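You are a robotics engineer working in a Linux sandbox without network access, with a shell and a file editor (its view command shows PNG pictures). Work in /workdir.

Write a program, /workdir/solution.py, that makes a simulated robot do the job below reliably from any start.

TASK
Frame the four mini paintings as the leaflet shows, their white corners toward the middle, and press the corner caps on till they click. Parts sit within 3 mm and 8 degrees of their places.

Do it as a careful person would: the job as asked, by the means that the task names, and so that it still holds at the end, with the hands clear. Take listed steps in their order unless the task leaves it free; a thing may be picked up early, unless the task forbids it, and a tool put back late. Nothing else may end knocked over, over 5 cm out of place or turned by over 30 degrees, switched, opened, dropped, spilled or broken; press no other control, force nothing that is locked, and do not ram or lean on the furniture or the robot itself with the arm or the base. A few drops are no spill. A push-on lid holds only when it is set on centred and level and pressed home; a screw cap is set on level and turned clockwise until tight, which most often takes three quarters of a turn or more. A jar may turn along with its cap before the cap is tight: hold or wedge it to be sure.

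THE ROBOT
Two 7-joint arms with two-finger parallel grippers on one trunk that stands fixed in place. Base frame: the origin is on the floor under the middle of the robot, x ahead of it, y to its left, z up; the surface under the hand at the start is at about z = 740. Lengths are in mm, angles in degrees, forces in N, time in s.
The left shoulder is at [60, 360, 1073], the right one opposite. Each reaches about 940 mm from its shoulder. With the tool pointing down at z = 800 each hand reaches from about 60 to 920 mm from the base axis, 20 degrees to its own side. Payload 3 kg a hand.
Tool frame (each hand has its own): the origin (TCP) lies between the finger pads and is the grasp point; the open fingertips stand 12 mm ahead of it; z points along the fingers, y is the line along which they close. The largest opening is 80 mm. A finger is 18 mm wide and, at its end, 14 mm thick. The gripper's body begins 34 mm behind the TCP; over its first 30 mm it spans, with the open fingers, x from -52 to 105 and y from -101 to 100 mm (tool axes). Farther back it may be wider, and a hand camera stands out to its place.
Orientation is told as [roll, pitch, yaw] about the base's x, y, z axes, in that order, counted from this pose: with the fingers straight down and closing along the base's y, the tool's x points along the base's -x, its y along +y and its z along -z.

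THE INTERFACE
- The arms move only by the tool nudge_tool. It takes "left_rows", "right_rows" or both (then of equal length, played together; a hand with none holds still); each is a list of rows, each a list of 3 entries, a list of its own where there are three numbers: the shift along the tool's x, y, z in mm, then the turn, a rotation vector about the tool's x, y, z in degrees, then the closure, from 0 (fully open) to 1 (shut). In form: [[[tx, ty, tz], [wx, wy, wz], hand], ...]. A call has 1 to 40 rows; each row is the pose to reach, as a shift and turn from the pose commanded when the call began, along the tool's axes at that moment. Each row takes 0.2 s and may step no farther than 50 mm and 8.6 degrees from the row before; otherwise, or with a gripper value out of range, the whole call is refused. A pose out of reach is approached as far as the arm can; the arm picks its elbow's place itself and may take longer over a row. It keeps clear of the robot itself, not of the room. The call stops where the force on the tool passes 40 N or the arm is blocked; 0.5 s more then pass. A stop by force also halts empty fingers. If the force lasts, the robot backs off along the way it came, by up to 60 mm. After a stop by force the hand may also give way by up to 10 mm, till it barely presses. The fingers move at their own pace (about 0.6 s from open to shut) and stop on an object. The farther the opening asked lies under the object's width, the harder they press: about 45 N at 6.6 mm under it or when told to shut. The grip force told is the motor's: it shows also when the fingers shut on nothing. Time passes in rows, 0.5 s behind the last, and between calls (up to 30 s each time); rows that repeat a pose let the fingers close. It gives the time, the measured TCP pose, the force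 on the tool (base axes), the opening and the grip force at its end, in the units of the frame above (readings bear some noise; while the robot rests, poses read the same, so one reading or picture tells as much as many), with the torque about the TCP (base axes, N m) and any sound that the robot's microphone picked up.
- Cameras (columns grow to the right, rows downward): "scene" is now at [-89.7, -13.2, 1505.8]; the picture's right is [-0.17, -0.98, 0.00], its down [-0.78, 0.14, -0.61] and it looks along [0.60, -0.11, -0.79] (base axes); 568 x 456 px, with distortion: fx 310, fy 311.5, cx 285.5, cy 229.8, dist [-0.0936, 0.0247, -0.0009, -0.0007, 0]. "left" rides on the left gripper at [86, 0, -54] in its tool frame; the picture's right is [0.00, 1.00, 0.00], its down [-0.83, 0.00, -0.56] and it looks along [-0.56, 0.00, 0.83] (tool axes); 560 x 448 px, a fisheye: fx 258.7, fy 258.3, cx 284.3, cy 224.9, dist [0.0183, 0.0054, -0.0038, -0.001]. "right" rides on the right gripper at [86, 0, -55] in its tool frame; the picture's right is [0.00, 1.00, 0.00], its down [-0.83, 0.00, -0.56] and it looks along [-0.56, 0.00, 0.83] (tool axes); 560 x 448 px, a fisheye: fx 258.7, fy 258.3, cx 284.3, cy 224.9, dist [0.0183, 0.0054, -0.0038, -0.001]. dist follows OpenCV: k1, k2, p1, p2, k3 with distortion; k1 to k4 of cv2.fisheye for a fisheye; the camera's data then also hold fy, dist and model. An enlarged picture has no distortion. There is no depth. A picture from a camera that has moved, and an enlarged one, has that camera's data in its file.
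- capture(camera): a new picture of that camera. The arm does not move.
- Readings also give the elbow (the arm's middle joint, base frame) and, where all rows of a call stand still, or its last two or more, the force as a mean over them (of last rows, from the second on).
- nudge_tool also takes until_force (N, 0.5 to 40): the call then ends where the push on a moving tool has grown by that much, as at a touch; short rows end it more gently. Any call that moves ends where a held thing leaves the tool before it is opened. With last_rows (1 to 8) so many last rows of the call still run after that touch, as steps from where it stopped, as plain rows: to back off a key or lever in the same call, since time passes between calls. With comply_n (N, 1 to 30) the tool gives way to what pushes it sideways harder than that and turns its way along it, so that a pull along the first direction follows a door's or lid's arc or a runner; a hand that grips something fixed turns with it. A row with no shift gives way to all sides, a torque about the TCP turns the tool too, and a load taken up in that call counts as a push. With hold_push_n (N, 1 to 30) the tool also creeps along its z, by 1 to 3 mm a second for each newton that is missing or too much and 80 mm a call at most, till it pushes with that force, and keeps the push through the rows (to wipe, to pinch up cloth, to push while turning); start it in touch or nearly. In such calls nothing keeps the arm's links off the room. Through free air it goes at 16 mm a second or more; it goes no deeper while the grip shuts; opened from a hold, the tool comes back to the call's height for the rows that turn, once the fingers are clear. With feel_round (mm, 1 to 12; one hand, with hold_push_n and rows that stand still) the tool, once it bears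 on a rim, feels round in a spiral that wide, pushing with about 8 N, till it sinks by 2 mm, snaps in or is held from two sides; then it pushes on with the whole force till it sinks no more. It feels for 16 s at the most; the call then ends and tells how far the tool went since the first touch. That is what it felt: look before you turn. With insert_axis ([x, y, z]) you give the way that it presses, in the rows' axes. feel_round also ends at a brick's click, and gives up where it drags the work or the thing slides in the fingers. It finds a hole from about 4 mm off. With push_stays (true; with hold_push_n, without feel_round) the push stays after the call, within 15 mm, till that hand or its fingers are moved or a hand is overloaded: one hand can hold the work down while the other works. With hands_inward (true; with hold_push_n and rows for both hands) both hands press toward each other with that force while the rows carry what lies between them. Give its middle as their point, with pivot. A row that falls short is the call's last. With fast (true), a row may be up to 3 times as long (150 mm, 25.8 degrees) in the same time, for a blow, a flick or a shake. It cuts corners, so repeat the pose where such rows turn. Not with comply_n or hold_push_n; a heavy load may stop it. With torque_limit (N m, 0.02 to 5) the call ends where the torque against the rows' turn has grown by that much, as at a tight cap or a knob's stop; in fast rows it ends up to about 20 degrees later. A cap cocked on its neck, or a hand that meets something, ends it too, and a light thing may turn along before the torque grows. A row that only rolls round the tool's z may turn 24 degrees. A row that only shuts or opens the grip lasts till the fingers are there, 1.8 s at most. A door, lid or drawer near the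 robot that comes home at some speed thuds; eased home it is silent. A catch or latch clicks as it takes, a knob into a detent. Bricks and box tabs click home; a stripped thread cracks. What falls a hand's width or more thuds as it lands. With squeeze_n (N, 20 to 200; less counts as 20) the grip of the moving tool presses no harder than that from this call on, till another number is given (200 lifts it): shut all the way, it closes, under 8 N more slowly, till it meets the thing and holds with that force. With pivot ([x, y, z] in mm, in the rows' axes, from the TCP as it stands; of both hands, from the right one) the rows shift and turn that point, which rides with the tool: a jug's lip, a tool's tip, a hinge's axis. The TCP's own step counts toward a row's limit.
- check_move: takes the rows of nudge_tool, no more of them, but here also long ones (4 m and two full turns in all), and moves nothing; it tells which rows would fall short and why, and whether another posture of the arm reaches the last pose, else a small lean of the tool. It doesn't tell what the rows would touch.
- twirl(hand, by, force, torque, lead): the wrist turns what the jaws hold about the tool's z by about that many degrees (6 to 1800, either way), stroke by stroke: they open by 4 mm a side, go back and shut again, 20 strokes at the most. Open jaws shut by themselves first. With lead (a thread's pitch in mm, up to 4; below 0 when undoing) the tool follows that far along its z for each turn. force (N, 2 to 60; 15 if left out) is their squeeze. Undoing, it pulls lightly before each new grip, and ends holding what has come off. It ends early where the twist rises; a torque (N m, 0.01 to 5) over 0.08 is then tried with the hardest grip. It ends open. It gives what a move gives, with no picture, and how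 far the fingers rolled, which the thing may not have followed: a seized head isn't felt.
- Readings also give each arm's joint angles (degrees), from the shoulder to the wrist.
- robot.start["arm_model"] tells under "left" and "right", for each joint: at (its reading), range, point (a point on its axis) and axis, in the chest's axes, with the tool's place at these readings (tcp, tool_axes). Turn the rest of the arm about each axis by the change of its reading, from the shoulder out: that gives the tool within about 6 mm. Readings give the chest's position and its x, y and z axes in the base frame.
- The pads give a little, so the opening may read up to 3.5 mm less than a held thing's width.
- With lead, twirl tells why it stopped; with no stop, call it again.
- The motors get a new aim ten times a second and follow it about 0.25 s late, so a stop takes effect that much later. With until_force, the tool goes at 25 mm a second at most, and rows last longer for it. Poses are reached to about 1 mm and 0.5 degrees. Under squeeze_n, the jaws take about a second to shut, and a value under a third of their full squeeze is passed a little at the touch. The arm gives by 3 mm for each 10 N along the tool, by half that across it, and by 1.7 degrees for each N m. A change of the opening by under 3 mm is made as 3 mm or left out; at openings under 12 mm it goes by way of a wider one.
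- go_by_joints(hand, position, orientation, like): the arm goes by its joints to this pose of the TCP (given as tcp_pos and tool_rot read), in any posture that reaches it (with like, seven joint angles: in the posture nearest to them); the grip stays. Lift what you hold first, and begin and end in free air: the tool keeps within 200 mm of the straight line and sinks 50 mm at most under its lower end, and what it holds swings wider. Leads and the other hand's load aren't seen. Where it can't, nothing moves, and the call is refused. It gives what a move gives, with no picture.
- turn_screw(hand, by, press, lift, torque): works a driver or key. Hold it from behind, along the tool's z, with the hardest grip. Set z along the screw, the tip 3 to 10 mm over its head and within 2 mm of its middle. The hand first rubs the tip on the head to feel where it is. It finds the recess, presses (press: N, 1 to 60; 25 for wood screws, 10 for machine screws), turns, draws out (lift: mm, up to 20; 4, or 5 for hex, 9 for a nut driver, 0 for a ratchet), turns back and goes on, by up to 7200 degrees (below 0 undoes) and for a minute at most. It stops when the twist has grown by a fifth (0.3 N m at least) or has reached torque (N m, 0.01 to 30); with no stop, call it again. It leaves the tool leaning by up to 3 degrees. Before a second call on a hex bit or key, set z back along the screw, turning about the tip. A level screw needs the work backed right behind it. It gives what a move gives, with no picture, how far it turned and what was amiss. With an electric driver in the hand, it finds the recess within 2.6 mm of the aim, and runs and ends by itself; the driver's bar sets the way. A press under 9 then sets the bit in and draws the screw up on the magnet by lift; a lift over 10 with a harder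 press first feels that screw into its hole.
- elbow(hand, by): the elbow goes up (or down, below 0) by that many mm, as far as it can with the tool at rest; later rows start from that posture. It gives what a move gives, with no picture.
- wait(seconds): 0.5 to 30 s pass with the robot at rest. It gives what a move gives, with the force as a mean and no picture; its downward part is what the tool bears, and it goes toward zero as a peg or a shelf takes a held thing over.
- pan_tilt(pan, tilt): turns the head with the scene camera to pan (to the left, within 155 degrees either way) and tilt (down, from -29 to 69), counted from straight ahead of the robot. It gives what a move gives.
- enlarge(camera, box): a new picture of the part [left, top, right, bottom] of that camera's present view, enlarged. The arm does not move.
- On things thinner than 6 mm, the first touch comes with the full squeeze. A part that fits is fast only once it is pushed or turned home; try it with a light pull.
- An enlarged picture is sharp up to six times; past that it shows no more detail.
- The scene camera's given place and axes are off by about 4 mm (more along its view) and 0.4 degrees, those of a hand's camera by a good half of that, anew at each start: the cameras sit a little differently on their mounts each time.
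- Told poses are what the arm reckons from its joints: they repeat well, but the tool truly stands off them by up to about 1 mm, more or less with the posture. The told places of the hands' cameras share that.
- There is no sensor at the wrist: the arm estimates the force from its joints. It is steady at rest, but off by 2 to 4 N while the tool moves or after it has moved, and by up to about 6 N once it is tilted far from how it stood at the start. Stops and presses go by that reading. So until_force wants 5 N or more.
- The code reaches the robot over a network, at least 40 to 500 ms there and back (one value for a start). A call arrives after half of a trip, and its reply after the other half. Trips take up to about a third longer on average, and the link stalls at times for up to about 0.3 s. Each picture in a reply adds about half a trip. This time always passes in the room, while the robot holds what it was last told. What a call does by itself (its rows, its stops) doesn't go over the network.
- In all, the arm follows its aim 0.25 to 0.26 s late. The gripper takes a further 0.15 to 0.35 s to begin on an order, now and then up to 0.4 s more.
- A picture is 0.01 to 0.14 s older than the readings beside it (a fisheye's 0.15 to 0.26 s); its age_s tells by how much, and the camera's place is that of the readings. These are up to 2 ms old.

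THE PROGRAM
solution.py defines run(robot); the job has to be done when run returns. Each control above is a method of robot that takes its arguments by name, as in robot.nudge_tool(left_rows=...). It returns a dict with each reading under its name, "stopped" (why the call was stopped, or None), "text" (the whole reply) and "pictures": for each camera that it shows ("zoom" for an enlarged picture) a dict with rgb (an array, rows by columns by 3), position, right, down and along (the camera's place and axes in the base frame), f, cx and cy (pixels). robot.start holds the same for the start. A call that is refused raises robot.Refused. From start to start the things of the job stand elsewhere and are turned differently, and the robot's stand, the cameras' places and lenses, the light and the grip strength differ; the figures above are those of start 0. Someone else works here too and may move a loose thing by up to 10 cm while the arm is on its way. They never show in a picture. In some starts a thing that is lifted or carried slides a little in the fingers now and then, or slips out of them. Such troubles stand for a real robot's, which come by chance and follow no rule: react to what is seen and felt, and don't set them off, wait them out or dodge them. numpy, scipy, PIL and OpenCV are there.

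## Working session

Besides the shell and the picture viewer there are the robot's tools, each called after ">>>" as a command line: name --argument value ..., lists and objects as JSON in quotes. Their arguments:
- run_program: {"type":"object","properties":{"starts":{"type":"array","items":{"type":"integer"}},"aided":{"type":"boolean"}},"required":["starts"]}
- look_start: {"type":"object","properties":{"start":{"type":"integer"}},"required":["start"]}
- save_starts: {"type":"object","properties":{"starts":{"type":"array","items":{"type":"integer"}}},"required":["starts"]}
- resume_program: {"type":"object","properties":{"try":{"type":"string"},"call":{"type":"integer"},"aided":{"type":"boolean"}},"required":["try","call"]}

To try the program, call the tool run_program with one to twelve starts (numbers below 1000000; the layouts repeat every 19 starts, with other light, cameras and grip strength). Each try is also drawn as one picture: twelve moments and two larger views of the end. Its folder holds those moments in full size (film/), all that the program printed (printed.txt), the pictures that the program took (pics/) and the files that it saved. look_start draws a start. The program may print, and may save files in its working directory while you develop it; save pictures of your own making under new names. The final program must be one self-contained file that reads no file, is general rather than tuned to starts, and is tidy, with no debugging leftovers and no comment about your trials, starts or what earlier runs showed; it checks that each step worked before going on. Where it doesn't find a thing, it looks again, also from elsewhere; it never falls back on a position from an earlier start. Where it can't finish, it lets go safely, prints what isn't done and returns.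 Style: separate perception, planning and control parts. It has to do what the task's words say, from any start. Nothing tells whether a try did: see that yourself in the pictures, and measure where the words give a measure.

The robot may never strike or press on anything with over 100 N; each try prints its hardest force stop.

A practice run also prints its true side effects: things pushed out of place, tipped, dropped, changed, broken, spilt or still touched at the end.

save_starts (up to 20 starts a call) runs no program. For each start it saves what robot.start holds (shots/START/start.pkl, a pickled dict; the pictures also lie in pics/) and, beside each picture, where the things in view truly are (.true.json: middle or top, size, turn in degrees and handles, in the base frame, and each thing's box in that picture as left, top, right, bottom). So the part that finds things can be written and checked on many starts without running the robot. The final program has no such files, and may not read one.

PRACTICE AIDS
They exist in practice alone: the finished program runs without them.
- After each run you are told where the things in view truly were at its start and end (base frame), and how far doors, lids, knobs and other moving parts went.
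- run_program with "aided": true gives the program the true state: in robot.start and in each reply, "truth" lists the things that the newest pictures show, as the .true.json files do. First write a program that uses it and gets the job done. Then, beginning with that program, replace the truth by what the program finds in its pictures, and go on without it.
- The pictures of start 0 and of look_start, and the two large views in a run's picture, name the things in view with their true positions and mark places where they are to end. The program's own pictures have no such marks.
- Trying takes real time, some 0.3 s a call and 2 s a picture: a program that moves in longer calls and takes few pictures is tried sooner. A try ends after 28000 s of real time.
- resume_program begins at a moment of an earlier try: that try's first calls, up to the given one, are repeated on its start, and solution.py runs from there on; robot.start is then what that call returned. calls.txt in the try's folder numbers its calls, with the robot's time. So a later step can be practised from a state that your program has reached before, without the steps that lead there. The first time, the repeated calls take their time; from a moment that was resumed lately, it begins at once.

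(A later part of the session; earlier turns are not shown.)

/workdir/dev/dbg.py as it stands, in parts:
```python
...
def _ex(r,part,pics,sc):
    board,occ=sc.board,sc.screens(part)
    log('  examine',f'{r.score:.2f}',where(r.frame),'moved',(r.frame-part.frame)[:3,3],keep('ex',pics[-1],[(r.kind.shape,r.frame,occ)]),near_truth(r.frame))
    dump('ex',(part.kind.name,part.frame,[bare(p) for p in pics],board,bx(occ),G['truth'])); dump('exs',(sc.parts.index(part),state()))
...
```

```bash
cd /workdir; cat src/h_control.py; cat dev/lib4.py; cat dev/sub.py; cat dev/lg.py
```

```text
# ======================================================================================
# Control: the hands
# ======================================================================================

class Setback(Exception):
    """A step went otherwise than planned. The job then looks again and tries anew."""


@dataclass
class Load:
    """A part between the jaws, with the tool's pose in the part's frame."""

    part: Part
    grip: np.ndarray
    width: float
    tries: int = 0


class Hand:
    """One arm with its gripper and its camera. pose is where the tool is, aim where it was last told to be."""

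    def __init__(self, robot, side):
        self.robot, self.side = robot, side
        self.outward = 1 if side == 'left' else -1
        self.kinematics = Kinematics(robot.start, side)
        self.reach = Reach(self.kinematics)
        self.load, self.parked, self.opening, self.clicks = None, False, 80.0, 0
        self.read(robot.start)
        self.aim = self.pose
        self.lens = robot.start['pictures'][side]
        self.mount = self.told_mount = inverse(self.pose) @ told_frame(self.lens)
        self.grey, self.pad_pictures, self.calibrated = np.full(3, 100.0), [], False

    def read(self, reply):
        angles = Rotation.from_euler('xyz', reply[f'{self.side}_tool_rot'], degrees=True)
        self.pose = pose(angles.as_matrix() @ TOOL_DOWN, reply[f'{self.side}_tcp_pos'])
        self.gap = reply[f'{self.side}_finger_gap']
        self.joints = np.array(reply[f'{self.side}_joint angles'])
        self.clicks += any(line.startswith('heard') and ('snap' in line or 'click' in line)
                           for line in reply['text'].splitlines())
        if self.load:
            self.load.part.frame = self.pose @ inverse(self.load.grip)

    def here(self):
        """The aim that would leave the tool where it is, without pressing on anything."""
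        return pose(self.aim[:3, :3], self.pose[:3, 3])

    def body(self):
        """The hand and its load, in the tool's frame."""
        if self.load:
            return HAND + finger_boxes(self.gap) + self.load.part.kind.box.moved(inverse(self.load.grip))
        return HAND + finger_boxes(*sorted((self.gap, self.opening)))

    def holds_load(self):
        return -4 < self.gap - self.load.width < 2.5

    def check_load(self):
        if self.load and not self.holds_load():
            raise Setback('the part has slipped')

    def rows(self, path):
        rows, before = [], np.zeros(3)
        for step in inverse(self.aim) @ np.array(path):
            short = rotvec(step)
            before = min(short, short - 360 * unit(short), key=lambda vector: np.linalg.norm(vector - before))
            rows.append([step[:3, 3].tolist(), before.tolist(), 1 - self.opening / 80])
        return {f'{self.side}_rows': rows}

    def can_follow(self, path):
        try:
            return 'every row is in reach' in self.robot.check_move(**self.rows(path))['text']
        except self.robot.Refused:
            return False

    def play(self, path, **options):
        """One call of nudge_tool. Returns why it was stopped, or None."""
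        reply = self.robot.nudge_tool(**self.rows(path), **options)
        self.read(reply)
        self.aim = self.pose if reply['stopped'] or 'hold_push_n' in options else path[-1]
        self.parked = False
        return reply['stopped']

    def glide(self, path, **options):
        """One call through free air. What the arm misses the last pose by is made up for in the next call."""
        stopped = self.play(path, **options)
        distance, angle = apart(self.pose, self.aim)
        self.aim = mixed(self.aim, self.pose, 0.4) if distance < 1.2 and angle < 1 else self.pose
        return stopped

    def go(self, *path, pace=45.0):
        """Go through the poses of a free path."""
        steps = dense([self.aim, *path], pace) + [path[-1]]
        for rows in pieces(steps, 32):
            stopped = self.glide(rows)
            if not stopped and 3 < apart(self.pose, rows[-1])[0] < 15:
                stopped = self.glide(dense([self.aim, rows[-1]], pace) + rows[-1:])
            self.check_load()
            distance, angle = apart(self.pose, rows[-1])
            if stopped or distance > 6 or angle > 3:
                self.reach.failed.append(path[-1])
                raise Setback(stopped or 'the arm fell short')

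    def align(self, goal):
        """Go to a pose nearby as exactly as the arm can, and let the fingers get to their opening."""
        for _ in range(3):
            self.go(goal, pace=15)
            if max(apart(self.pose, goal)) < 0.4 and (self.load or abs(self.gap - self.opening) < 1):
                break

    def lower(self, goal, force):
        """Go slowly toward a pose until the hand meets that force. Returns how far it stays above the pose."""
        self.play(dense([self.aim, goal], 2.5)[:40], until_force=force)
        self.check_load()
        return self.pose[2, 3] - goal[2, 3]

    def press(self, depth, force):
        """Push straight down with a force, or as hard as aiming that much deeper does."""
        self.play(dense([self.here(), raised(self.here(), -depth)], 2.5), until_force=force)

    def lean(self, way):
        """Aim a few millimetres beside where the load is held fast, so that the arm's give presses it that way."""
        self.play([shift(*step * way) @ self.here() for step in (0, 1.2, 2.4, 3.6, 3.6)])

    def rub(self, offsets, force):
        """Go through level offsets from here while bearing down with a force."""
        self.play([shift(*offset) @ self.aim for offset in offsets], hold_push_n=force)

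    def feel_round(self, radius):
        """Bear down on what the load rests on and circle until it sinks."""
        self.play([self.aim] * 3, hold_push_n=10, feel_round=radius, insert_axis=(-self.aim[2, :3]).tolist())
        self.check_load()

    def set_opening(self, opening, **options):
        self.opening = float(np.clip(opening, 0, 80))
        self.play([self.aim], **options)

    def grip(self, load):
        """Shut the jaws on a part. Returns whether they came to rest at its width."""
        self.set_opening(0, squeeze_n=45 if load.part.kind.slender else 30)
        if self.gap > load.width + 0.5:
            self.set_opening(0)
        self.load = load
        load.part.held = self.holds_load()
        if not load.part.held:
            self.load = None
        return load.part.held

    def release(self, opening):
        self.load.part.held, self.load = False, None
        for _ in range(3):
            self.set_opening(opening)
            if self.gap > opening - 1.2:
                break

    def raise_elbow(self):
        """Lift the elbow again if it has swung out to the side."""
        if abs(self.joints[2]) > 35:
            self.read(self.robot.elbow(hand=self.side, by=200))

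    def enlarged(self, points):
        whole = Picture(self.lens, self.pose @ self.mount)
        pixels = whole.project(points)[0]
        middle, half = (pixels.min(0) + pixels.max(0)) / 2, np.clip(np.ptp(pixels, axis=0).max() / 2, 40, 150)
        low = np.clip(middle - half, 0, whole.size - 2 * half)
        return self.robot.enlarge(camera=self.side, box=[int(v) for v in (*low, *(low + 2 * half))])['pictures']['zoom']

    def look(self, points=None):
        """A picture from the hand's camera, enlarged to the given points if there are any."""
        shot = self.robot.capture(camera=self.side)['pictures'][self.side] if points is None else self.enlarged(points)
        blinds = (finger_boxes(self.gap).grown(0.5) + PALM).moved(self.pose)
        return Picture(shot, self.pose @ self.mount, blinds, self.grey)

    def calibrate(self):
        """Work out where the camera truly sits, from how it has seen the wide open fingers, now and before."""
        for side in (-1, 1):
            pad = Boxes.spanning((-12, 12, *sorted((side * 34, side * 56)), -9, 15)).moved(self.pose)
            self.pad_pictures.append(Picture(self.enlarged(pad.corners()), self.told_mount))
        seen, score = find_pads(self.pad_pictures)
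        self.mount = inverse(seen) @ self.told_mount
        self.calibrated = score > 0.7 and len(self.pad_pictures) >= 4
        if self.calibrated:
            self.pad_pictures.clear()
exec(open('/workdir/dev/lib3.py').read())
import glob
BY={k.name:k for k in KINDS}
def pic_of(d):
    p=Picture.__new__(Picture); p.__dict__.update(d); p.rgb=d['rgb'].astype(np.float32); p.size=np.array(p.rgb.shape[1::-1]); p.blinds=Boxes(*d['blinds']); p._blurred={}; return p
def ld(run,n,name): return pickle.load(open(glob.glob(f'/workdir/runs/{run}*/p{n:04d}_{name}.pkl')[0],'rb'))
def ortho(pic,frame,xs,ys,z,res=0.05):
    X,Y=np.meshgrid(np.arange(xs[0],xs[1],res),np.arange(ys[1],ys[0],-res))
    P=apply(frame,np.stack([X,Y,np.full_like(X,z)],-1)); uv=pic.project(P)[0].astype(np.float32)
    im=cv2.remap(pic.rgb,uv,None,cv2.INTER_CUBIC); im=(255*(np.clip(im,0,255)[...,::-1]/255.)**0.7).astype(np.uint8).copy()
    for x in range(int(xs[0])+1,int(xs[1])):
        u=int((x-xs[0])/res); cv2.line(im,(u,0),(u,14 if x%5==0 else 6),(0,0,255))
        if x%5==0: cv2.putText(im,str(x),(u-10,28),0,0.4,(0,0,255))
    for y in range(int(ys[0])+1,int(ys[1])):
        v=int((ys[1]-y)/res); cv2.line(im,(0,v),(14 if y%5==0 else 6,v),(0,0,255))
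        if y%5==0: cv2.putText(im,str(y),(16,v+4),0,0.4,(0,0,255))
    return im
def job_of(st,n=0):
    job=Job.__new__(Job); job.hands=[Hand(Fake(n),k) for k in ('left','right')]; sc=job.scene=Scene(st['board']); job.planner=Planner(sc,job.hands)
    sc.leaflet=Boxes(*st['leaflet']); sc.surveyed_board=st.get('datum',st['board'])
    for name,fr,score,place,held,det,sb in st['parts']:
        k=BY[name]; sc.parts.append(Part(k,fr,score,None if place is None else [p for p in k.places if np.allclose(p,place)][0],held,det,sb))
    for h,d in zip(job.hands,st['hands']):
        h.reach.failed=d.pop('failed'); l=d.pop('load'); h.__dict__.update(d)
        if l: h.load=Load(sc.parts[l[0]],*l[1:])
    return job
def sub(f,a,b,n=1):
    f={'A':'a_geometry','C':'c_robot','D':'d_picture','K':'e_kit','F':'f_find','P':'g_plan','H':'h_control','J':'i_job'}[f]; f=f'/workdir/src/{f}.py'
    s=open(f).read(); assert s.count(a)>=1,(f,a); assert n==0 or s.count(a)==1,('many',a); open(f,'w').write(s.replace(a,b))
import sys,re,glob
run=sys.argv[1]; f=glob.glob(f'/workdir/runs/{run}*/log.txt')[0]
L=open(f).read().split('\n')
def short(l):
    l=re.sub(r"stopped in row (\d+) \((left|right) hand\): ",r"S\1 ",l)
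    l=re.sub(r"; the commanded pose is now the measured one","",l)
    m=re.search(r" \[['\"].*$",l)
    if m and ' n ' in l and 'SETBACK' not in l:
        ex=m.group(0); l=l[:m.start()]
        h=re.findall(r"heard: [^'\"]*",ex); l+=' '+' '.join(h)
    l=re.sub(r"\{'until_force': (\d+)\}",r"uf\1",l); l=re.sub(r" +"," ",l); l=l.replace('[ ','[').replace(' ]',']')
    l=re.sub(r"d\d{4}_\w+\.jpg","",l)
    return l[:int(W)]
W=230
if len(sys.argv)>2 and sys.argv[2].isdigit():
    a,b=int(sys.argv[2]),int(sys.argv[3])
    for l in L:
        m=re.match(r"\s*[\d.]+ #(\d+)",l)
        if m and a<=int(m.group(1))<=b: print(short(l))
else:
    pat=sys.argv[2] if len(sys.argv)>2 else 'SETBACK|DROPPED|check:|DRAG|HANDOVER|sinkrail F|sink F|SURVEY|SEARCH|PRESS|CRASH|NONE|END|REFUSED|blocked|passed|heard: [^s]'
    for l in L:
        s=short(l)
        if re.search(pat,s): print(s[:170])
```

```bash
cd /workdir; ls runs/026_start151 | head -80 | tr '\n' ' '; python3 dev/lg.py 026_start151 190 262 | cut -c1-200
```

```text
calls.txt d0040_ex.jpg d0043_ex.jpg d0053_sight.jpg d0058_seat.jpg d0062_ex.jpg d0065_ex.jpg d0073_ex.jpg d0076_ex.jpg d0086_sight.jpg d0092_seat.jpg d0096_ex.jpg d0099_ex.jpg d0107_sight.jpg d0112_seat.jpg d0116_ex.jpg d0119_ex.jpg d0128_ex.jpg d0131_ex.jpg d0142_sight.jpg d0147_seat.jpg d0153_ex.jpg d0156_ex.jpg d0173_ex.jpg d0176_ex.jpg d0186_sight.jpg d0194_seat.jpg d0198_ex.jpg d0201_ex.jpg d0209_ex.jpg d0212_ex.jpg d0220_ex.jpg d0223_ex.jpg d0240_ex.jpg d0243_ex.jpg d0251_ex.jpg d0254_ex.jpg d0262_ex.jpg d0265_ex.jpg d0275_sight.jpg d0280_seat.jpg d0286_ex.jpg d0289_ex.jpg d0297_sight.jpg d0303_seat.jpg d0311_seat.jpg d0317_ex.jpg d0333_ex.jpg d0349_ex.jpg d0366_ex.jpg d0382_ex.jpg d0398_ex.jpg d0415_ex.jpg d0418_ex.jpg d0428_sight.jpg d0435_seat.jpg d0441_ex.jpg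 d0444_ex.jpg d0453_post.jpg d0453_sight.jpg d0466_seat.jpg d0470_ex.jpg d0473_ex.jpg d0482_post.jpg d0482_sight.jpg d0495_seat.jpg d0501_ex.jpg d0508_ex.jpg d0511_ex.jpg d0521_post.jpg d0521_sight.jpg d0534_seat.jpg d0538_ex.jpg d0541_ex.jpg d0550_post.jpg d0550_sight.jpg d0561_seat.jpg d0565_ex.jpg d0568_ex.jpg d0578_post.jpg  235.8 #190 r n 8 to [734.3 -87.9 785.] err [0.2 1.1 15.7] 0.4 F [0.5, -1.6, 1.4] gap 49.6 q [12 53 14 80 -13 49 -62] uf7 S4 TOUCH 
 243.2 #191 r n 3 to [734.5 -86.8 800.7] err [-2. -1.1 -10.5] 0.6 F [1.7, 0.2, 2.6] gap 49.6 q [12 54 13 80 -14 48 -61] {'hold_push_n': 10, 'feel_round': 3} S3 it sank and bears again, or is held from
 243.2 #191 sink True [-1.8 -0. 1.2]
 244.4 #192 r n 1 to [732.5 -87.9 790.2] err [-0.1 -0.1 -0.1] 0.0 F [0.5, 0.0, 1.8] gap 61.5 q [12 54 13 80 -14 48 -61] 
 246.1 #193 r n 6 to [732.4 -88. 850.1] err [-0.2 0.2 0.2] 0.1 F [0.2, -0.3, 1.2] gap 61.5 q [11 47 14 82 -13 52 -62] 
 246.1 #194 seated 0.84 [0. 0.5 0.2] [-0. 0.2 -0.]  
 246.1 #194 PLACED pink painting [34. -44. 25.] y-90 t0
 246.1 #194 FETCH teal painting [15.3 -190.3 8.2] y90 t0
 246.1 #194 first r c2.1 p0 r0 w70/80 g[0. 0. 6.] fit [34. 44. 25.] y-90 t0
 251.2 #196 r n 18 to [716. -221. 840.8] err [0.6 -0.2 0.4] 0.2 F [-0.4, -2.8, 2.2] gap 79.6 q [15 38 -3 98 3 44 10] 
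 251.2 #197 anchor [-0.5 0.1 0.6]
 251.2 #198 examine 0.83 [16.5 -189.9 7.7] y90 t0 moved [1.1 0.4 -0.5]  
 251.2 #198 first r c1.2 p-0 r0 w70/80 g[0. 0. 6.] fit [34. 44. 25.] y-90 t0
 252.7 #200 r n 2 to [716.2 -220.5 798.9] err [0.2 0.1 0.1] 0.2 F [0.4, -2.9, 2.4] gap 79.6 q [14 43 -3 98 3 39 10] 
 252.7 #201 examine 0.49 [16.7 -189.9 7.2] y90 t1 moved [0.3 -0. -0.5]  
 254.6 #202 r n 5 to [716.4 -220.4 799.] err [0. 0. 0.1] 0.1 F [0.5, -2.9, 2.4] gap 79.6 q [14 43 -3 98 3 39 10] 
 255.9 #203 r n 4 to [716.4 -220.4 831.3] err [-0.1 -0.3 -0.7] 0.1 F [-0.4, -2.6, 0.7] gap 79.6 q [15 39 -3 99 3 42 10] 
 255.9 #203 SEARCH NEAR
 255.9 #204 anchor [0. -0.1 -0.2]
 255.9 #204 found teal painting 0.78 [16.3 -190.2 7.3] y90 t0 
 255.9 #204 SETBACK the part is not where it was ['advance', 'fetch', 'inspect']
 258.1 #205 r n 5 to [716.3 -220.7 830.6] err [0.2 0. 0.1] 0.1 F [-0.4, -2.6, 0.9] gap 79.6 q [15 39 -3 99 3 42 10] 
 258.1 #205 FETCH teal painting [16.3 -190.2 7.3] y90 t0
 258.1 #205 first r c2.4 p-0 r0 w70/80 g[0. -16. 9.] fit [34. 44. 25.] y-90 t0
 259.1 #207 r n 2 to [732. -221. 843.3] err [-0.7 -0.1 0.2] 0.4 F [0.0, -2.5, 2.0] gap 79.6 q [14 40 -3 95 3 45 10] 
 259.1 #208 anchor [-0.2 0.4 0.5]
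 259.1 #209 examine 0.80 [16.8 -189.7 7.1] y90 t0 moved [0.5 0.5 -0.2]  
 259.1 #209 first r c1.7 p-0 r0 w70/80 g[0. -16. 9.] fit [34. 44. 25.] y-90 t0
 260.5 #211 r n 2 to [732.2 -220.1 801.8] err [0. 0.4 -0.3] 0.2 F [-0.2, -1.2, 0.9] gap 79.6 q [14 45 -3 94 3 42 10] 
 260.5 #212 examine 0.16 [16.9 -189.7 7.] y90 t1 moved [0.1 -0. -0.1]  
 262.4 #213 r n 5 to [732.2 -219.7 801.5] err [0. -0.4 0.3] 0.2 F [0.4, -0.9, 0.8] gap 79.6 q [14 45 -3 94 3 41 10] 
 263.7 #214 r n 4 to [732.2 -219.9 831.6] err [-0.5 0.3 -0.5] 0.1 F [0.4, -1.5, 0.5] gap 79.6 q [14 41 -3 94 3 44 10] 
 263.7 #214 SEARCH NEAR
 263.7 #215 anchor [-0.2 -0.3 0.]
 263.7 #215 found teal painting 0.75 [16.5 -190.3 7.6] y90 t0 
 263.7 #215 SETBACK the part is not where it was ['advance', 'fetch', 'inspect']
 265.9 #216 r n 5 to [731.7 -219.6 831.1] err [0.1 0.4 0.5] 0.1 F [0.5, -1.4, 0.6] gap 79.6 q [14 41 -3 94 3 44 10] 
 265.9 #216 FETCH teal painting [16.5 -190.3 7.6] y90 t0
 265.9 #216 first r c2.4 p-0 r0 w70/80 g[0. 16. 6.] fit [34. 44. 25.] y-90 t0
 267.0 #218 r n 2 to [699.7 -220.9 841.1] err [-0.2 0.2 0.2] 0.4 F [0.1, -1.0, 2.1] gap 79.6 q [15 36 -3 103 3 41 11] 
 267.0 #219 anchor [0.4 1.1 -0.3]
 267.0 #220 examine 0.83 [16.7 -190.5 7.8] y90 t1 moved [0.2 -0.2 0.2]  
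 267.0 #220 first r c1.7 p-1 r0 w70/80 g[0. 16. 6.] fit [34. 44. 25.] y-90 t0
 268.4 #222 r n 2 to [700.5 -220.1 798.9] err [-0.1 -0.1 -0.4] 0.2 F [-0.3, -1.2, 1.0] gap 79.6 q [15 40 -3 102 3 37 11] 
 268.4 #223 examine 0.46 [17.7 -190.8 6.4] y90 t1 moved [0.9 -0.2 -1.4]  
 270.3 #224 r n 5 to [700.4 -220.2 798.5] err [-0.1 0. -0.1] 0.1 F [-0.3, -1.1, 1.0] gap 79.6 q [15 40 -3 102 3 37 11] 
 271.6 #225 r n 4 to [700.4 -220.2 831.3] err [0. 0. -0.3] 0.1 F [-0.5, -1.8, -0.3] gap 79.6 q [15 37 -3 103 2 40 11] 
 271.6 #225 SEARCH NEAR
 271.6 #226 anchor [-0.1 -0.9 -0.5]
 271.6 #226 found teal painting 0.76 [16.2 -190.2 7.3] y89 t0 
 275.8 #228 r n 8 to [707.4 -216.1 917.2] err [-0.2 0.6 -0.] 0.5 F [0.0, -1.0, 0.6] gap 79.6 q [13 37 -3 86 10 70 26] 
 275.8 #229 anchor [0.4 0.1 0.4]
 275.8 #229 found teal painting 0.73 [15.3 -190.3 7.] y90 t0 
 285.0 #231 r n 27 to [713.6 -218.6 879.4] err [0.4 0.3 0.2] 0.1 F [0.7, -2.5, 1.5] gap 79.6 q [1 32 14 106 -32 38 -103] 
 285.0 #232 anchor [-0.6 -0.5 -0.2]
 285.0 #232 found teal painting 0.65 [15.8 -189.9 7.5] y90 t0 
 292.6 #234 r n 15 to [702.7 -292.7 876.4] err [-0.2 0.4 0.6] 0.2 F [-0.3, 0.2, 0.7] gap 79.6 q [-1 31 8 105 -5 44 -51] 
 292.6 #235 anchor [-0.6 0.9 0.3]
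 292.6 #235 found teal painting 0.30 [26.4 -200.1 8.3] y-0 t180 
 292.6 #235 SETBACK the part is not where it was ['advance', 'fetch', 'inspect']
 298.8 #236 r n 5 to [702.5 -292.3 877.] err [0. 0.1 0.] 0.1 F [-0.4, 0.2, 0.7] gap 79.6 q [-1 31 8 105 -5 44 -51] 
 298.8 #236 FETCH blue painting [100.4 -190.4 8.4] y-90 t0
 298.8 #236 first r c2.0 p0 r0 w70/80 g[0. -0. 6.] fit [-34. -44. 25.] y-90 t0
 302.1 #238 r n 13 to [799.6 -220.3 841.6] err [0.2 -0.7 -0.5] 0.4 F [-0.1, -0.9, 2.0] gap 79.6 q [14 53 -5 71 4 56 9] 
 302.1 #239 anchor [1.6 -0.6 -0.]
 302.1 #240 examine 0.80 [101. -189.7 7.6] y-90 t0 moved [0.6 0.7 -0.9]  
 302.1 #240 first r c1.2 p-0 r0 w70/80 g[0. -0. 12.] fit [-34. -44. 25.] y-90 t0
 303.5 #242 r n 2 to [801.4 -220.3 804.7] err [-0.2 -0. 0.1] 0.2 F [-0.6, -1.3, 1.4] gap 79.6 q [14 57 -4 71 4 52 9] 
 303.5 #243 examine 0.14 [101.4 -189.9 7.] y-90 t1 moved [0.4 -0.2 -0.6]  
 305.4 #244 r n 5 to [801.2 -220.3 804.8] err [0. 0. 0.1] 0.1 F [-0.6, -1.2, 1.6] gap 79.6 q [14 57 -4 71 4 52 9] 
 306.5 #245 r n 3 to [801.2 -220.3 831.2] err [0.5 0.1 -0.1] 0.1 F [0.6, -1.5, 1.1] gap 79.6 q [14 54 -4 71 4 54 9] 
 306.5 #245 SEARCH NEAR
 306.5 #246 anchor [0.4 0.7 -0.]
 306.5 #246 found blue painting 0.71 [101.1 -190.3 7.6] y-90 t0 
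 306.5 #246 SETBACK the part is not where it was ['advance', 'fetch', 'inspect']
 308.7 #247 r n 5 to [801.7 -220.2 831.1] err [0. 0. -0.1] 0.0 F [0.3, -1.6, 1.1] gap 79.6 q [14 54 -4 71 4 54 9] 
 308.7 #247 FETCH blue painting [101.1 -190.3 7.6] y-90 t0
 308.7 #247 first r c2.2 p0 r0 w70/80 g[0. -16. 6.] fit [-34. -44. 25.] y-90 t0
 309.8 #249 r n 2 to [785.7 -220.3 840.6] err [0.4 -0. -0.1] 0.1 F [-0.8, -1.7, 2.0] gap 79.6 q [14 50 -4 77 4 53 9] 
 309.8 #250 anchor [0.2 -0.5 0.2]
 309.8 #251 examine 0.80 [100.8 -190.1 7.3] y-91 t0 moved [-0.3 0.3 -0.3]  
 309.8 #251 first r c1.6 p-0 r0 w70/80 g[0. -16. 9.] fit [-34. -44. 25.] y-90 t0
 311.1 #253 r n 2 to [785.8 -220.4 801.5] err [-0.6 0.6 -1.] 0.3 F [0.6, -1.6, 2.1] gap 79.6 q [14 54 -4 76 4 50 9] 
 311.1 #254 examine 0.18 [101.5 -190.2 6.4] y-90 t1 moved [0.6 -0.1 -0.9]  
 313.0 #255 r n 5 to [785.2 -219.8 800.5] err [0.2 -0.1 0.5] 0.1 F [0.5, -1.5, 2.3] gap 79.6 q [14 54 -4 76 4 50 9] 
 314.4 #256 r n 4 to [785.3 -219.8 831.4] err [0.4 0. 1.1] 0.1 F [-0.3, -0.7, 0.7] gap 79.6 q [14 51 -4 77 4 52 9] 
 314.4 #256 SEARCH NEAR
 314.4 #257 anchor [-0.1 0.2 -0.]
 314.4 #257 found blue painting 0.81 [101.2 -190.4 7.9] y-90 t0 
 314.4 #257 SETBACK the part is not where it was ['advance', 'fetch', 'inspect']
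 316.6 #258 r n 5 to [785.7 -219.8 832.5] err [-0.1 0. -0.2] 0.0 F [-0.4, -0.7, 0.7] gap 79.6 q [14 51 -4 77 4 52 9] 
 316.6 #258 FETCH blue painting [101.2 -190.4 7.9] y-90 t0
 316.6 #258 first r c2.2 p0 r0 w70/80 g[0. 16. 6.] fit [-34. -44. 25.] y-90 t0
 317.6 #260 r n 2 to [818. -220.7 841.2] err [-0.2 -0.3 0.2] 0.4 F [-1.3, -1.0, 0.9] gap 79.6 q [13 57 -4 64 4 59 9] 
 317.6 #261 anchor [-1. -1. -0.4]
 317.6 #262 examine 0.80 [101.2 -189.3 7.7] y-90 t0 moved [0.1 1.1 -0.2]  
 317.6 #262 first r c1.5 p-0 r0 w70/80 g[0. 16. 6.] fit [-34. -44. 25.] y-90 t0
```

```bash
cd /workdir; cat dev/dbg.py; cat src/d_picture.py | sed -n 120,272p
```

```text
import pickle,time,os,traceback
np.set_printoptions(suppress=True,linewidth=200,precision=1)
LOG=open('log.txt','w'); G=dict(clock=0,n=0,truth=[],job=None,k=0)
def log(*a):
    print(f"{G['clock']:6.1f} #{G['n']}",*a,file=LOG); LOG.flush()
class Proxy:
    def __init__(s,r): s._r=r; s.start=r.start; s.Refused=r.Refused
    def __getattr__(s,name):
        f=getattr(s._r,name)
        def g(**kw):
            G['n']+=1
            try: o=f(**kw)
            except s.Refused as e: log('REFUSED',name,e); raise
            G['clock']=o.get('clock',G['clock']); G['last']=o
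            if o.get('truth'): G['truth']=o['truth']['things'] if isinstance(o['truth'],dict) else o['truth']
            if name=='check_move' and 'every row is in reach' not in o['text']: log('   check:',o['text'][:300].replace('\n',' | '))
            if name in('elbow','go_by_joints','pan_tilt'): log('   ',name,kw)
            return o
        return g
_play=Hand.play
def play(self,path,**kw):
    r=_play(self,path,**kw); o=G['last']; k=self.side
    extra=[l for l in o['text'].split('\n') if not l.startswith(('left_','right_','chest','head pan','clock','left joints','right joints'))]
    log('     ',k[0],'n',len(path),'to',path[-1][:3,3],'err',(self.pose-path[-1])[:3,3],round(apart(self.pose,path[-1])[1],1),'F',o[k+'_contact_force'],'gap',self.gap,'q',self.joints.round().astype(int),{k:v for k,v in kw.items() if k!='insert_axis'} or '',(r or '').replace('the force on the tool changed by as much as was asked','TOUCH').split('; the commanded')[0],extra or '')
    return r
Hand.play=play
def draw(pic,items,gamma=0.7):
    im=(255*(pic.rgb[...,::-1]/255.)**gamma).astype(np.uint8).copy()
    for it in items:
        m=Match(it[0],it[1],pic,it[2] if len(it)>2 else Boxes(),1.0)
        for uv,a in zip(m.pixels,m.agreement(it[1])):
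            cv2.circle(im,tuple((uv*16).astype(int)),16,(0,255,0) if a>0.4 else (0,0,255),-1,cv2.LINE_AA,4)
    return im
def keep(name,pic,items=()):
    G['k']+=1; n=f"d{G['n']:04d}_{name}.jpg"; cv2.imwrite(n,draw(pic,items)); return n
def dump(name,obj):
    pickle.dump(obj,open(f"p{G['n']:04d}_{name}.pkl",'wb'))
def bare(p): return dict(frame=p.frame,rgb=p.rgb.astype(np.uint8),focal=p.focal,centre=p.centre,model=p.model,dist=p.dist,blinds=(p.blinds.frames,p.blinds.halves),grey=p.grey)
def bx(b): return (b.frames,b.halves)
def where(frame):
    b=inverse(G['job'].scene.board)@frame
    return f'{b[:3,3]} y{heading(frame):.0f} t{tilt(frame):.0f}'
def near_truth(frame):
    T=[t for t in G['truth'] if 'centre' in t]
    if not T: return ''
    t=min(T,key=lambda t:np.linalg.norm(frame[:3,3]-t['centre']))
    return f"| true {t['name']} d{frame[:3,3]-t['centre']} y{t.get('yaw')} t{t.get('tilt')}"
def wrap(owner,name,after=None,before=None):
    f=getattr(owner,name) if not isinstance(owner,dict) else owner[name]
    def g(*a,**k):
        if before: before(*a,**k)
        r=f(*a,**k)
        if after: after(r,*a,**k)
        return r
    if isinstance(owner,dict): owner[name]=g
    else: setattr(owner,name,g)
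def _sb(self,*a):
    Exception.__init__(self,*a); log('SETBACK',*a,[f.name for f in traceback.extract_stack()[-6:-1] if f.name!='g'])
Setback.__init__=_sb
def show_move(m):
    if m is None: return 'NONE'
    h=m.hold
    return f"{m.hand.side[0]} c{m.cost:.1f} p{pitch_of(h.tool):.0f} r{roll_of(h.tool):.0f} w{h.width:.0f}/{h.opening:.0f} g{h.grip[:3,3]} "+('drag' if m.dragged else 'fit' if m.place is not None else 'hand' if m.takeover is not None else 'down')+' '+where(m.target)
def state():
    j=G['job']; sc=j.scene
    return dict(board=sc.board,datum=sc.surveyed_board,leaflet=bx(sc.leaflet),parts=[(p.kind.name,p.frame,p.score,p.place,p.held,p.detours,p.setbacks) for p in sc.parts],
        hands=[dict(pose=h.pose,aim=h.aim,joints=h.joints,gap=h.gap,opening=h.opening,parked=h.parked,mount=h.mount,grey=h.grey,failed=h.reach.failed,load=h.load and (sc.parts.index(h.load.part),h.load.grip,h.load.width,h.load.tries)) for h in j.hands])
M=globals()
wrap(Planner,'first_move',lambda r,s,p:(log('  first',show_move(r)),r is None and dump('noplan',state())))
wrap(Planner,'next_move',lambda r,s,h:log('  next',show_move(r)))
wrap(Job,'fetch',before=lambda s,p:(log('FETCH',p.kind.name,where(p.frame)),dump('state',state())))
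wrap(Job,'survey',lambda r,s,*a:[log('board',s.scene.board[:3,3],round(heading(s.scene.board),2),'mounts',[(inverse(h.told_mount)@h.mount)[:3,3] for h in s.hands])],before=lambda s,*a:log('SURVEY',a))
def _fp(r,pics,sc,spots):
    for p in r: log('  found',p.kind.name,f'{p.score:.2f}',where(p.frame),near_truth(p.frame))
    dump('find',([bare(p) for p in pics],state(),spots)); dump('truth',G['truth'])
wrap(M,'find_parts',_fp)
def _ex(r,part,pics,sc):
    board,occ=sc.board,sc.screens(part)
    log('  examine',f'{r.score:.2f}',where(r.frame),'moved',(r.frame-part.frame)[:3,3],keep('ex',pics[-1],[(r.kind.shape,r.frame,occ)]),near_truth(r.frame))
    dump('ex',(part.kind.name,part.frame,[bare(p) for p in pics],board,bx(occ),G['truth'])); dump('exs',(sc.parts.index(part),state()))
wrap(M,'examine',_ex)
def _mg(r,kind,tool,grip,pics):
    d=inverse(tool)@(tool@inverse(r[0])); d0=inverse(grip)
    log('  grip',f'{r[1]:.2f}','slid',(d-d0)[:3,3],rotvec(d@grip),near_truth(tool@inverse(r[0]))); G['held']=(kind.shape,tool@inverse(r[0])); G['pics']=pics
    dump('grip',(kind.name,tool,grip,[bare(p) for p in pics],G['job'].scene.board,G['truth']))
wrap(M,'measure_grip',_mg)
def _fpo(r,tip,pics,occ): log('  post',f'{r[1]:.2f}',(r[0]-tip)[:3,3],keep('post',pics[-1],[(POST_TIP,r[0],occ)])); G['post']=(POST_TIP,r[0],occ); dump('post',(tip,[bare(p) for p in pics],bx(occ)))
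wrap(M,'find_post',_fpo)
def _sp0(s,h,end): G['b0']=s.scene.board; G['post']=None
def _sp(r,s,h,end):
    b=r@inverse(end); occ=s.scene.lying()+h.load.part.solids
    log('  sight','board',(s.scene.board-G['b0'])[:3,3],'target',(r-G['b0']@end)[:3,3],f"sup {support(BOARD,b,G['pics'],occ)[0]:.2f}",keep('sight',G['pics'][-1],[G['held'],G['post'] or (BOARD,b,occ)]))
wrap(Job,'sight_place',_sp,_sp0)
def _fs(r,part,target,pics,sc):
    kind,occ=part.kind,sc.screens(part)
    log('  seated',f'{r.score:.2f}',(r.frame-target)[:3,3],rotvec(r.frame@inverse(target)),keep('seat',pics[0],[(kind.shape,r.frame,occ)]),near_truth(r.frame))
    dump('seat',(kind.name,target,[bare(p) for p in pics],bx(occ),G['truth']))
wrap(M,'find_seated',_fs)
wrap(Job,'sink',lambda r,s,h,t,*a:log('  sink',r,(h.pose-t)[:3,3]))
wrap(Job,'sink_rail',lambda r,s,h,pl,t,*a:log('  sinkrail',r,(h.pose-t)[:3,3]))
wrap(Job,'drag',before=lambda *a:log('DRAG'))
wrap(Scene,'seat',lambda r,s,p,*a:log('PLACED',p.kind.name,where(p.frame)))
wrap(Job,'spread',before=lambda *a:log('SPREAD'))
def _lim(s):
    if G['clock']>G.get('limit',1250): raise Unfinished('dev time limit')
wrap(Job,'advance',before=_lim)
wrap(Job,'press_home',before=lambda *a:log('PRESS HOME'))
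wrap(Job,'hand_over',before=lambda *a:log('HANDOVER'))
wrap(Job,'set_down',before=lambda *a:log('SETDOWN'))
wrap(Job,'search_near',before=lambda *a:log('SEARCH NEAR'))
def _b0(s,h,*a): G['b0']=G['job'].scene.board
wrap(Job,'anchor',lambda r,s,p:log('  anchor',(s.scene.board-G['b0'])[:3,3]),_b0)
def run(robot):
    t0=time.process_time()
    job=G['job']=Job(Proxy(robot))
    try: job.do()
    except Exception:
        log('CRASH',traceback.format_exc()); print('CRASH',traceback.format_exc()[-600:])
    log('END cpu',round(time.process_time()-t0),'maxrss',__import__('resource').getrusage(0).ru_maxrss//1024)
    txt=open('log.txt').read()
    print('placed',txt.count('PLACED'),'setbacks',txt.count('SETBACK'),'clock',G['clock'])

    def __init__(self, solids=Boxes()):
        self.solids = solids
        self.points, self.tangents = np.empty((2, 0, 3))
        self.normals = np.empty((0, 2, 3))
        self.weights = np.empty(0)
        self.turned, self.holes = np.empty((0, 6)), np.empty((0, 4))

    def add(self, points, tangents, first, second, weight):
        points, tangents, first, second = np.broadcast_arrays(points, tangents, first, second)
        self.points = np.vstack([self.points, points])
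        self.tangents = np.vstack([self.tangents, tangents])
        self.normals = np.vstack([self.normals, np.stack([first, second], axis=1)])
        self.weights = np.append(self.weights, np.full(len(points), weight))

    def line(self, start, end, first, second=None, step=3.0, weight=1.0):
        """An edge between the faces with the normals first and second."""
        start, end = np.array(start, float), np.array(end, float)
        count = max(2, round(np.linalg.norm(end - start) / step))
        points = start + ((np.arange(count) + 0.5) / count)[:, None] * (end - start)
        self.add(points, unit(end - start), first, first if second is None else second, weight)

    def box(self, span, step=3.0, weight=1.0, skip=()):
        """The edges of a box, but for those of the faces (axis, side) in skip."""
        span = np.reshape(span, (3, 2))
        for along in range(3):
            a, b = (along + 1) % 3, (along + 2) % 3
            for i, j in itertools.product((0, 1), repeat=2):
                if (a, i) not in skip and (b, j) not in skip:
                    ends = np.zeros((2, 3))
                    ends[:, along], ends[:, a], ends[:, b] = span[along], span[a, i], span[b, j]
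                    self.line(*ends, np.eye(3)[a] * (2 * i - 1), np.eye(3)[b] * (2 * j - 1), step, weight)

    def circle(self, centre, radius, facing, rim=False, count=10, weight=1.0):
        """A hole's mouth, or the rim of a cylinder, on a face whose normal is facing * z."""
        angles = np.linspace(0, 2 * np.pi, count, endpoint=False)
        out = np.column_stack([np.cos(angles), np.sin(angles), np.zeros(count)])
        self.add(centre + radius * out, np.cross(EZ, out), facing * EZ, out if rim else facing * EZ, weight)

    def hole(self, centre, radius, facing):
        self.circle(centre, radius, facing)
        self.holes = np.vstack([self.holes, (*centre, facing)])

    def lathe(self, x, y, radii, heights, slopes=0.0):
        """A surface turned about an upright axis; slopes are the angles of its normals above the level."""
        rows = np.column_stack(np.broadcast_arrays(x, y, radii, heights, np.cos(np.radians(slopes)),
                                                   np.sin(np.radians(slopes))))
        self.turned = np.vstack([self.turned, rows])

    def outline(self, eye):
        """The points, tangents and weights of the edges that face an eye (in the shape's own frame)."""
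        facing = np.einsum('nkj,nj->nk', self.normals, unit(eye - self.points)).max(1) > 0.08
        found = [(self.points[facing], self.tangents[facing], self.weights[facing])]
        x, y, radius, z, outward, upward = self.turned.T
        cosine = (radius - upward * (eye[2] - z) / outward) / (np.hypot(eye[0] - x, eye[1] - y) + 1e-6)
        for side in (-1, 1):
            angle = np.arctan2(eye[1] - y, eye[0] - x) + side * np.arccos(np.clip(cosine, -1, 1))
            points = np.column_stack([x + radius * np.cos(angle), y + radius * np.sin(angle), z])
            normals = np.column_stack([outward * np.cos(angle), outward * np.sin(angle), upward])
            real = np.abs(cosine) < 1
            found.append((points[real], unit(np.cross(normals, eye - points))[real], np.ones(real.sum())))
        points, tangents, weights = map(np.concatenate, zip(*found))
        clear = ~self.solids.grown(-0.6).hide(eye, points)
        return points[clear], tangents[clear], weights[clear]


class Match:
    """The visible edge points of a placed shape, each with the picture's edge found within reach (mm) of it."""

    def __init__(self, shape, frame, picture, occluders, reach):
        local, tangents, weights = shape.outline(apply(inverse(frame), picture.eye))
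        seen = picture.shows(apply(frame, local), occluders)
        self.picture, self.local, self.tangents, self.weights = picture, local[seen], tangents[seen], weights[seen]
        points, tangents = apply(frame, self.local), self.tangents @ frame[:3, :3].T
        pixels = picture.project(points)[0]
        along = picture.project(points + tangents)[0] - pixels
        self.across = unit(along)[:, ::-1] * (1, -1)
        sideways = picture.project(points + unit(np.cross(tangents, points - picture.eye)))[0] - pixels
        self.scale = np.abs(np.sum(sideways * self.across, axis=1)) + 1e-6
        self.pixels = self.found = pixels
        self.strength = np.zeros(len(points))
        if len(points):
            self._search(unit(along), max(2.0, reach * np.median(self.scale)))

    def _search(self, along, reach):
        step = 1 if reach < 14 else 2 if reach < 28 else 4
        offsets = np.arange(-(reach // step) - 2, reach // step + 3) * step
        line = self.pixels[:, None] + offsets[:, None] * self.across[:, None]
        length = max(1.5 * step, min(4.0, 0.5 * np.median(self.scale)))
        before, middle, after = (self.picture.sample(line + k * length * along[:, None], 0.6 * step)
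                                 for k in (-1, 0, 1))
        mean = (before + middle + after) / 3
        slope = np.linalg.norm(mean[:, 2:] - mean[:, :-2], axis=2) / 2
        slant = np.linalg.norm(after - before, axis=2)[:, 1:-1] / (2 * length / step)
        left, peak, right = slope[:, :-2], slope[:, 1:-1], slope[:, 2:]
        strength = Picture.edge_strength(slope, slant, mean[:, 1:-1])[:, 1:-1] * ((peak >= left) & (peak > right))
        pick = np.arange(len(line)), np.argmax(strength * np.exp(-1.2 * (offsets[2:-2] / reach) ** 2), axis=1)
        fine = (left - right)[pick] / np.minimum(2 * (left - 2 * peak + right)[pick], -1e-6)
        self.found = self.pixels + (offsets[2:-2][pick[1]] + step * np.clip(fine, -0.5, 0.5))[:, None] * self.across
        self.strength = strength[pick]

    def misses(self, frame):
        """How far (mm) each point lies off its edge when the shape is at frame."""
        pixels = self.picture.project(apply(frame, self.local))[0]
        return np.sum((pixels - self.found) * self.across, axis=1) / self.scale

    def agreement(self, frame):
        """For each point, from 0 to 1, how well an edge bears it out."""
        return self.strength * np.exp(-0.5 * (self.misses(frame) / (0.3 + 0.6 / self.scale)) ** 2)


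def fit_terms(terms, spread, reaches):
    """Least squares for parameters that are zero give or take spread.

    Each term is (shape, picture, occluders, place), where place(parameters) is the shape's pose.
    """
    spread = np.asarray(spread, float)
    values = np.zeros(len(spread))
    probes = np.diag(np.full(len(spread), 0.02))
    for reach in reaches:
        matches = [Match(shape, place(values), picture, occluders, reach) for shape, picture, occluders, place in terms]

        def misses(at):
            return np.concatenate([match.misses(term[3](at)) for match, term in zip(matches, terms)])

        noise = np.concatenate([0.15 + 0.5 / match.scale for match in matches])
        trust = np.concatenate([match.strength * match.weights for match in matches]) / noise ** 2
        origin, base = values, misses(values)
        slopes = np.column_stack([(misses(values + probe) - base) / 0.02 for probe in probes])
        for softness in (1.0, 0.6, 0.4, 0.3):
            residual = base + slopes @ (values - origin)
            weight = 0.25 * trust / (1 + (residual / np.maximum(softness * reach, noise)) ** 2) ** 2
            normal = slopes.T @ (slopes * weight[:, None]) + np.diag(spread ** -2)
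            values = values - np.linalg.solve(normal, slopes.T @ (weight * residual) + values / spread ** 2)
    return values


def nudged(frame, values, basis=np.eye(3)):
    """The pose shifted and turned about its own origin by six values along the axes of basis."""
    return pose(rot(basis @ values[3:6]) @ frame[:3, :3], frame[:3, 3] + basis @ values[:3])


def fit(shape, frame, pictures, spread, reaches, occluders=Boxes(), basis=np.eye(3)):
    """The pose near frame at which the shape's edges lie on those in the pictures."""
    terms = [(shape, picture, occluders, lambda values: nudged(frame, values, basis)) for picture in pictures]
    return nudged(frame, fit_terms(terms, spread, reaches), basis)


def support(shape, frame, pictures, occluders=Boxes()):
    """The share of the shape's visible edges that the pictures bear out, and how much of them is visible."""
    matches = [Match(shape, frame, picture, occluders, 1.0) for picture in pictures]
    amount = sum(match.weights.sum() for match in matches)
    return sum(match.weights @ match.agreement(frame) for match in matches) / (amount + 3), amount
```

```bash
cd /workdir; python3 - <<'E'
import cv2,numpy as np
ims=[cv2.imread(f'runs/026_start151/d{n:04d}_ex.jpg') for n in (209,212,223,243,254,265)]
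ims=[cv2.resize(i,(480,480)) for i in ims]
cv2.imwrite('v/e151.png',np.vstack([np.hstack(ims[:3]),np.hstack(ims[3:])]))
E
```

```text
(no output)
```

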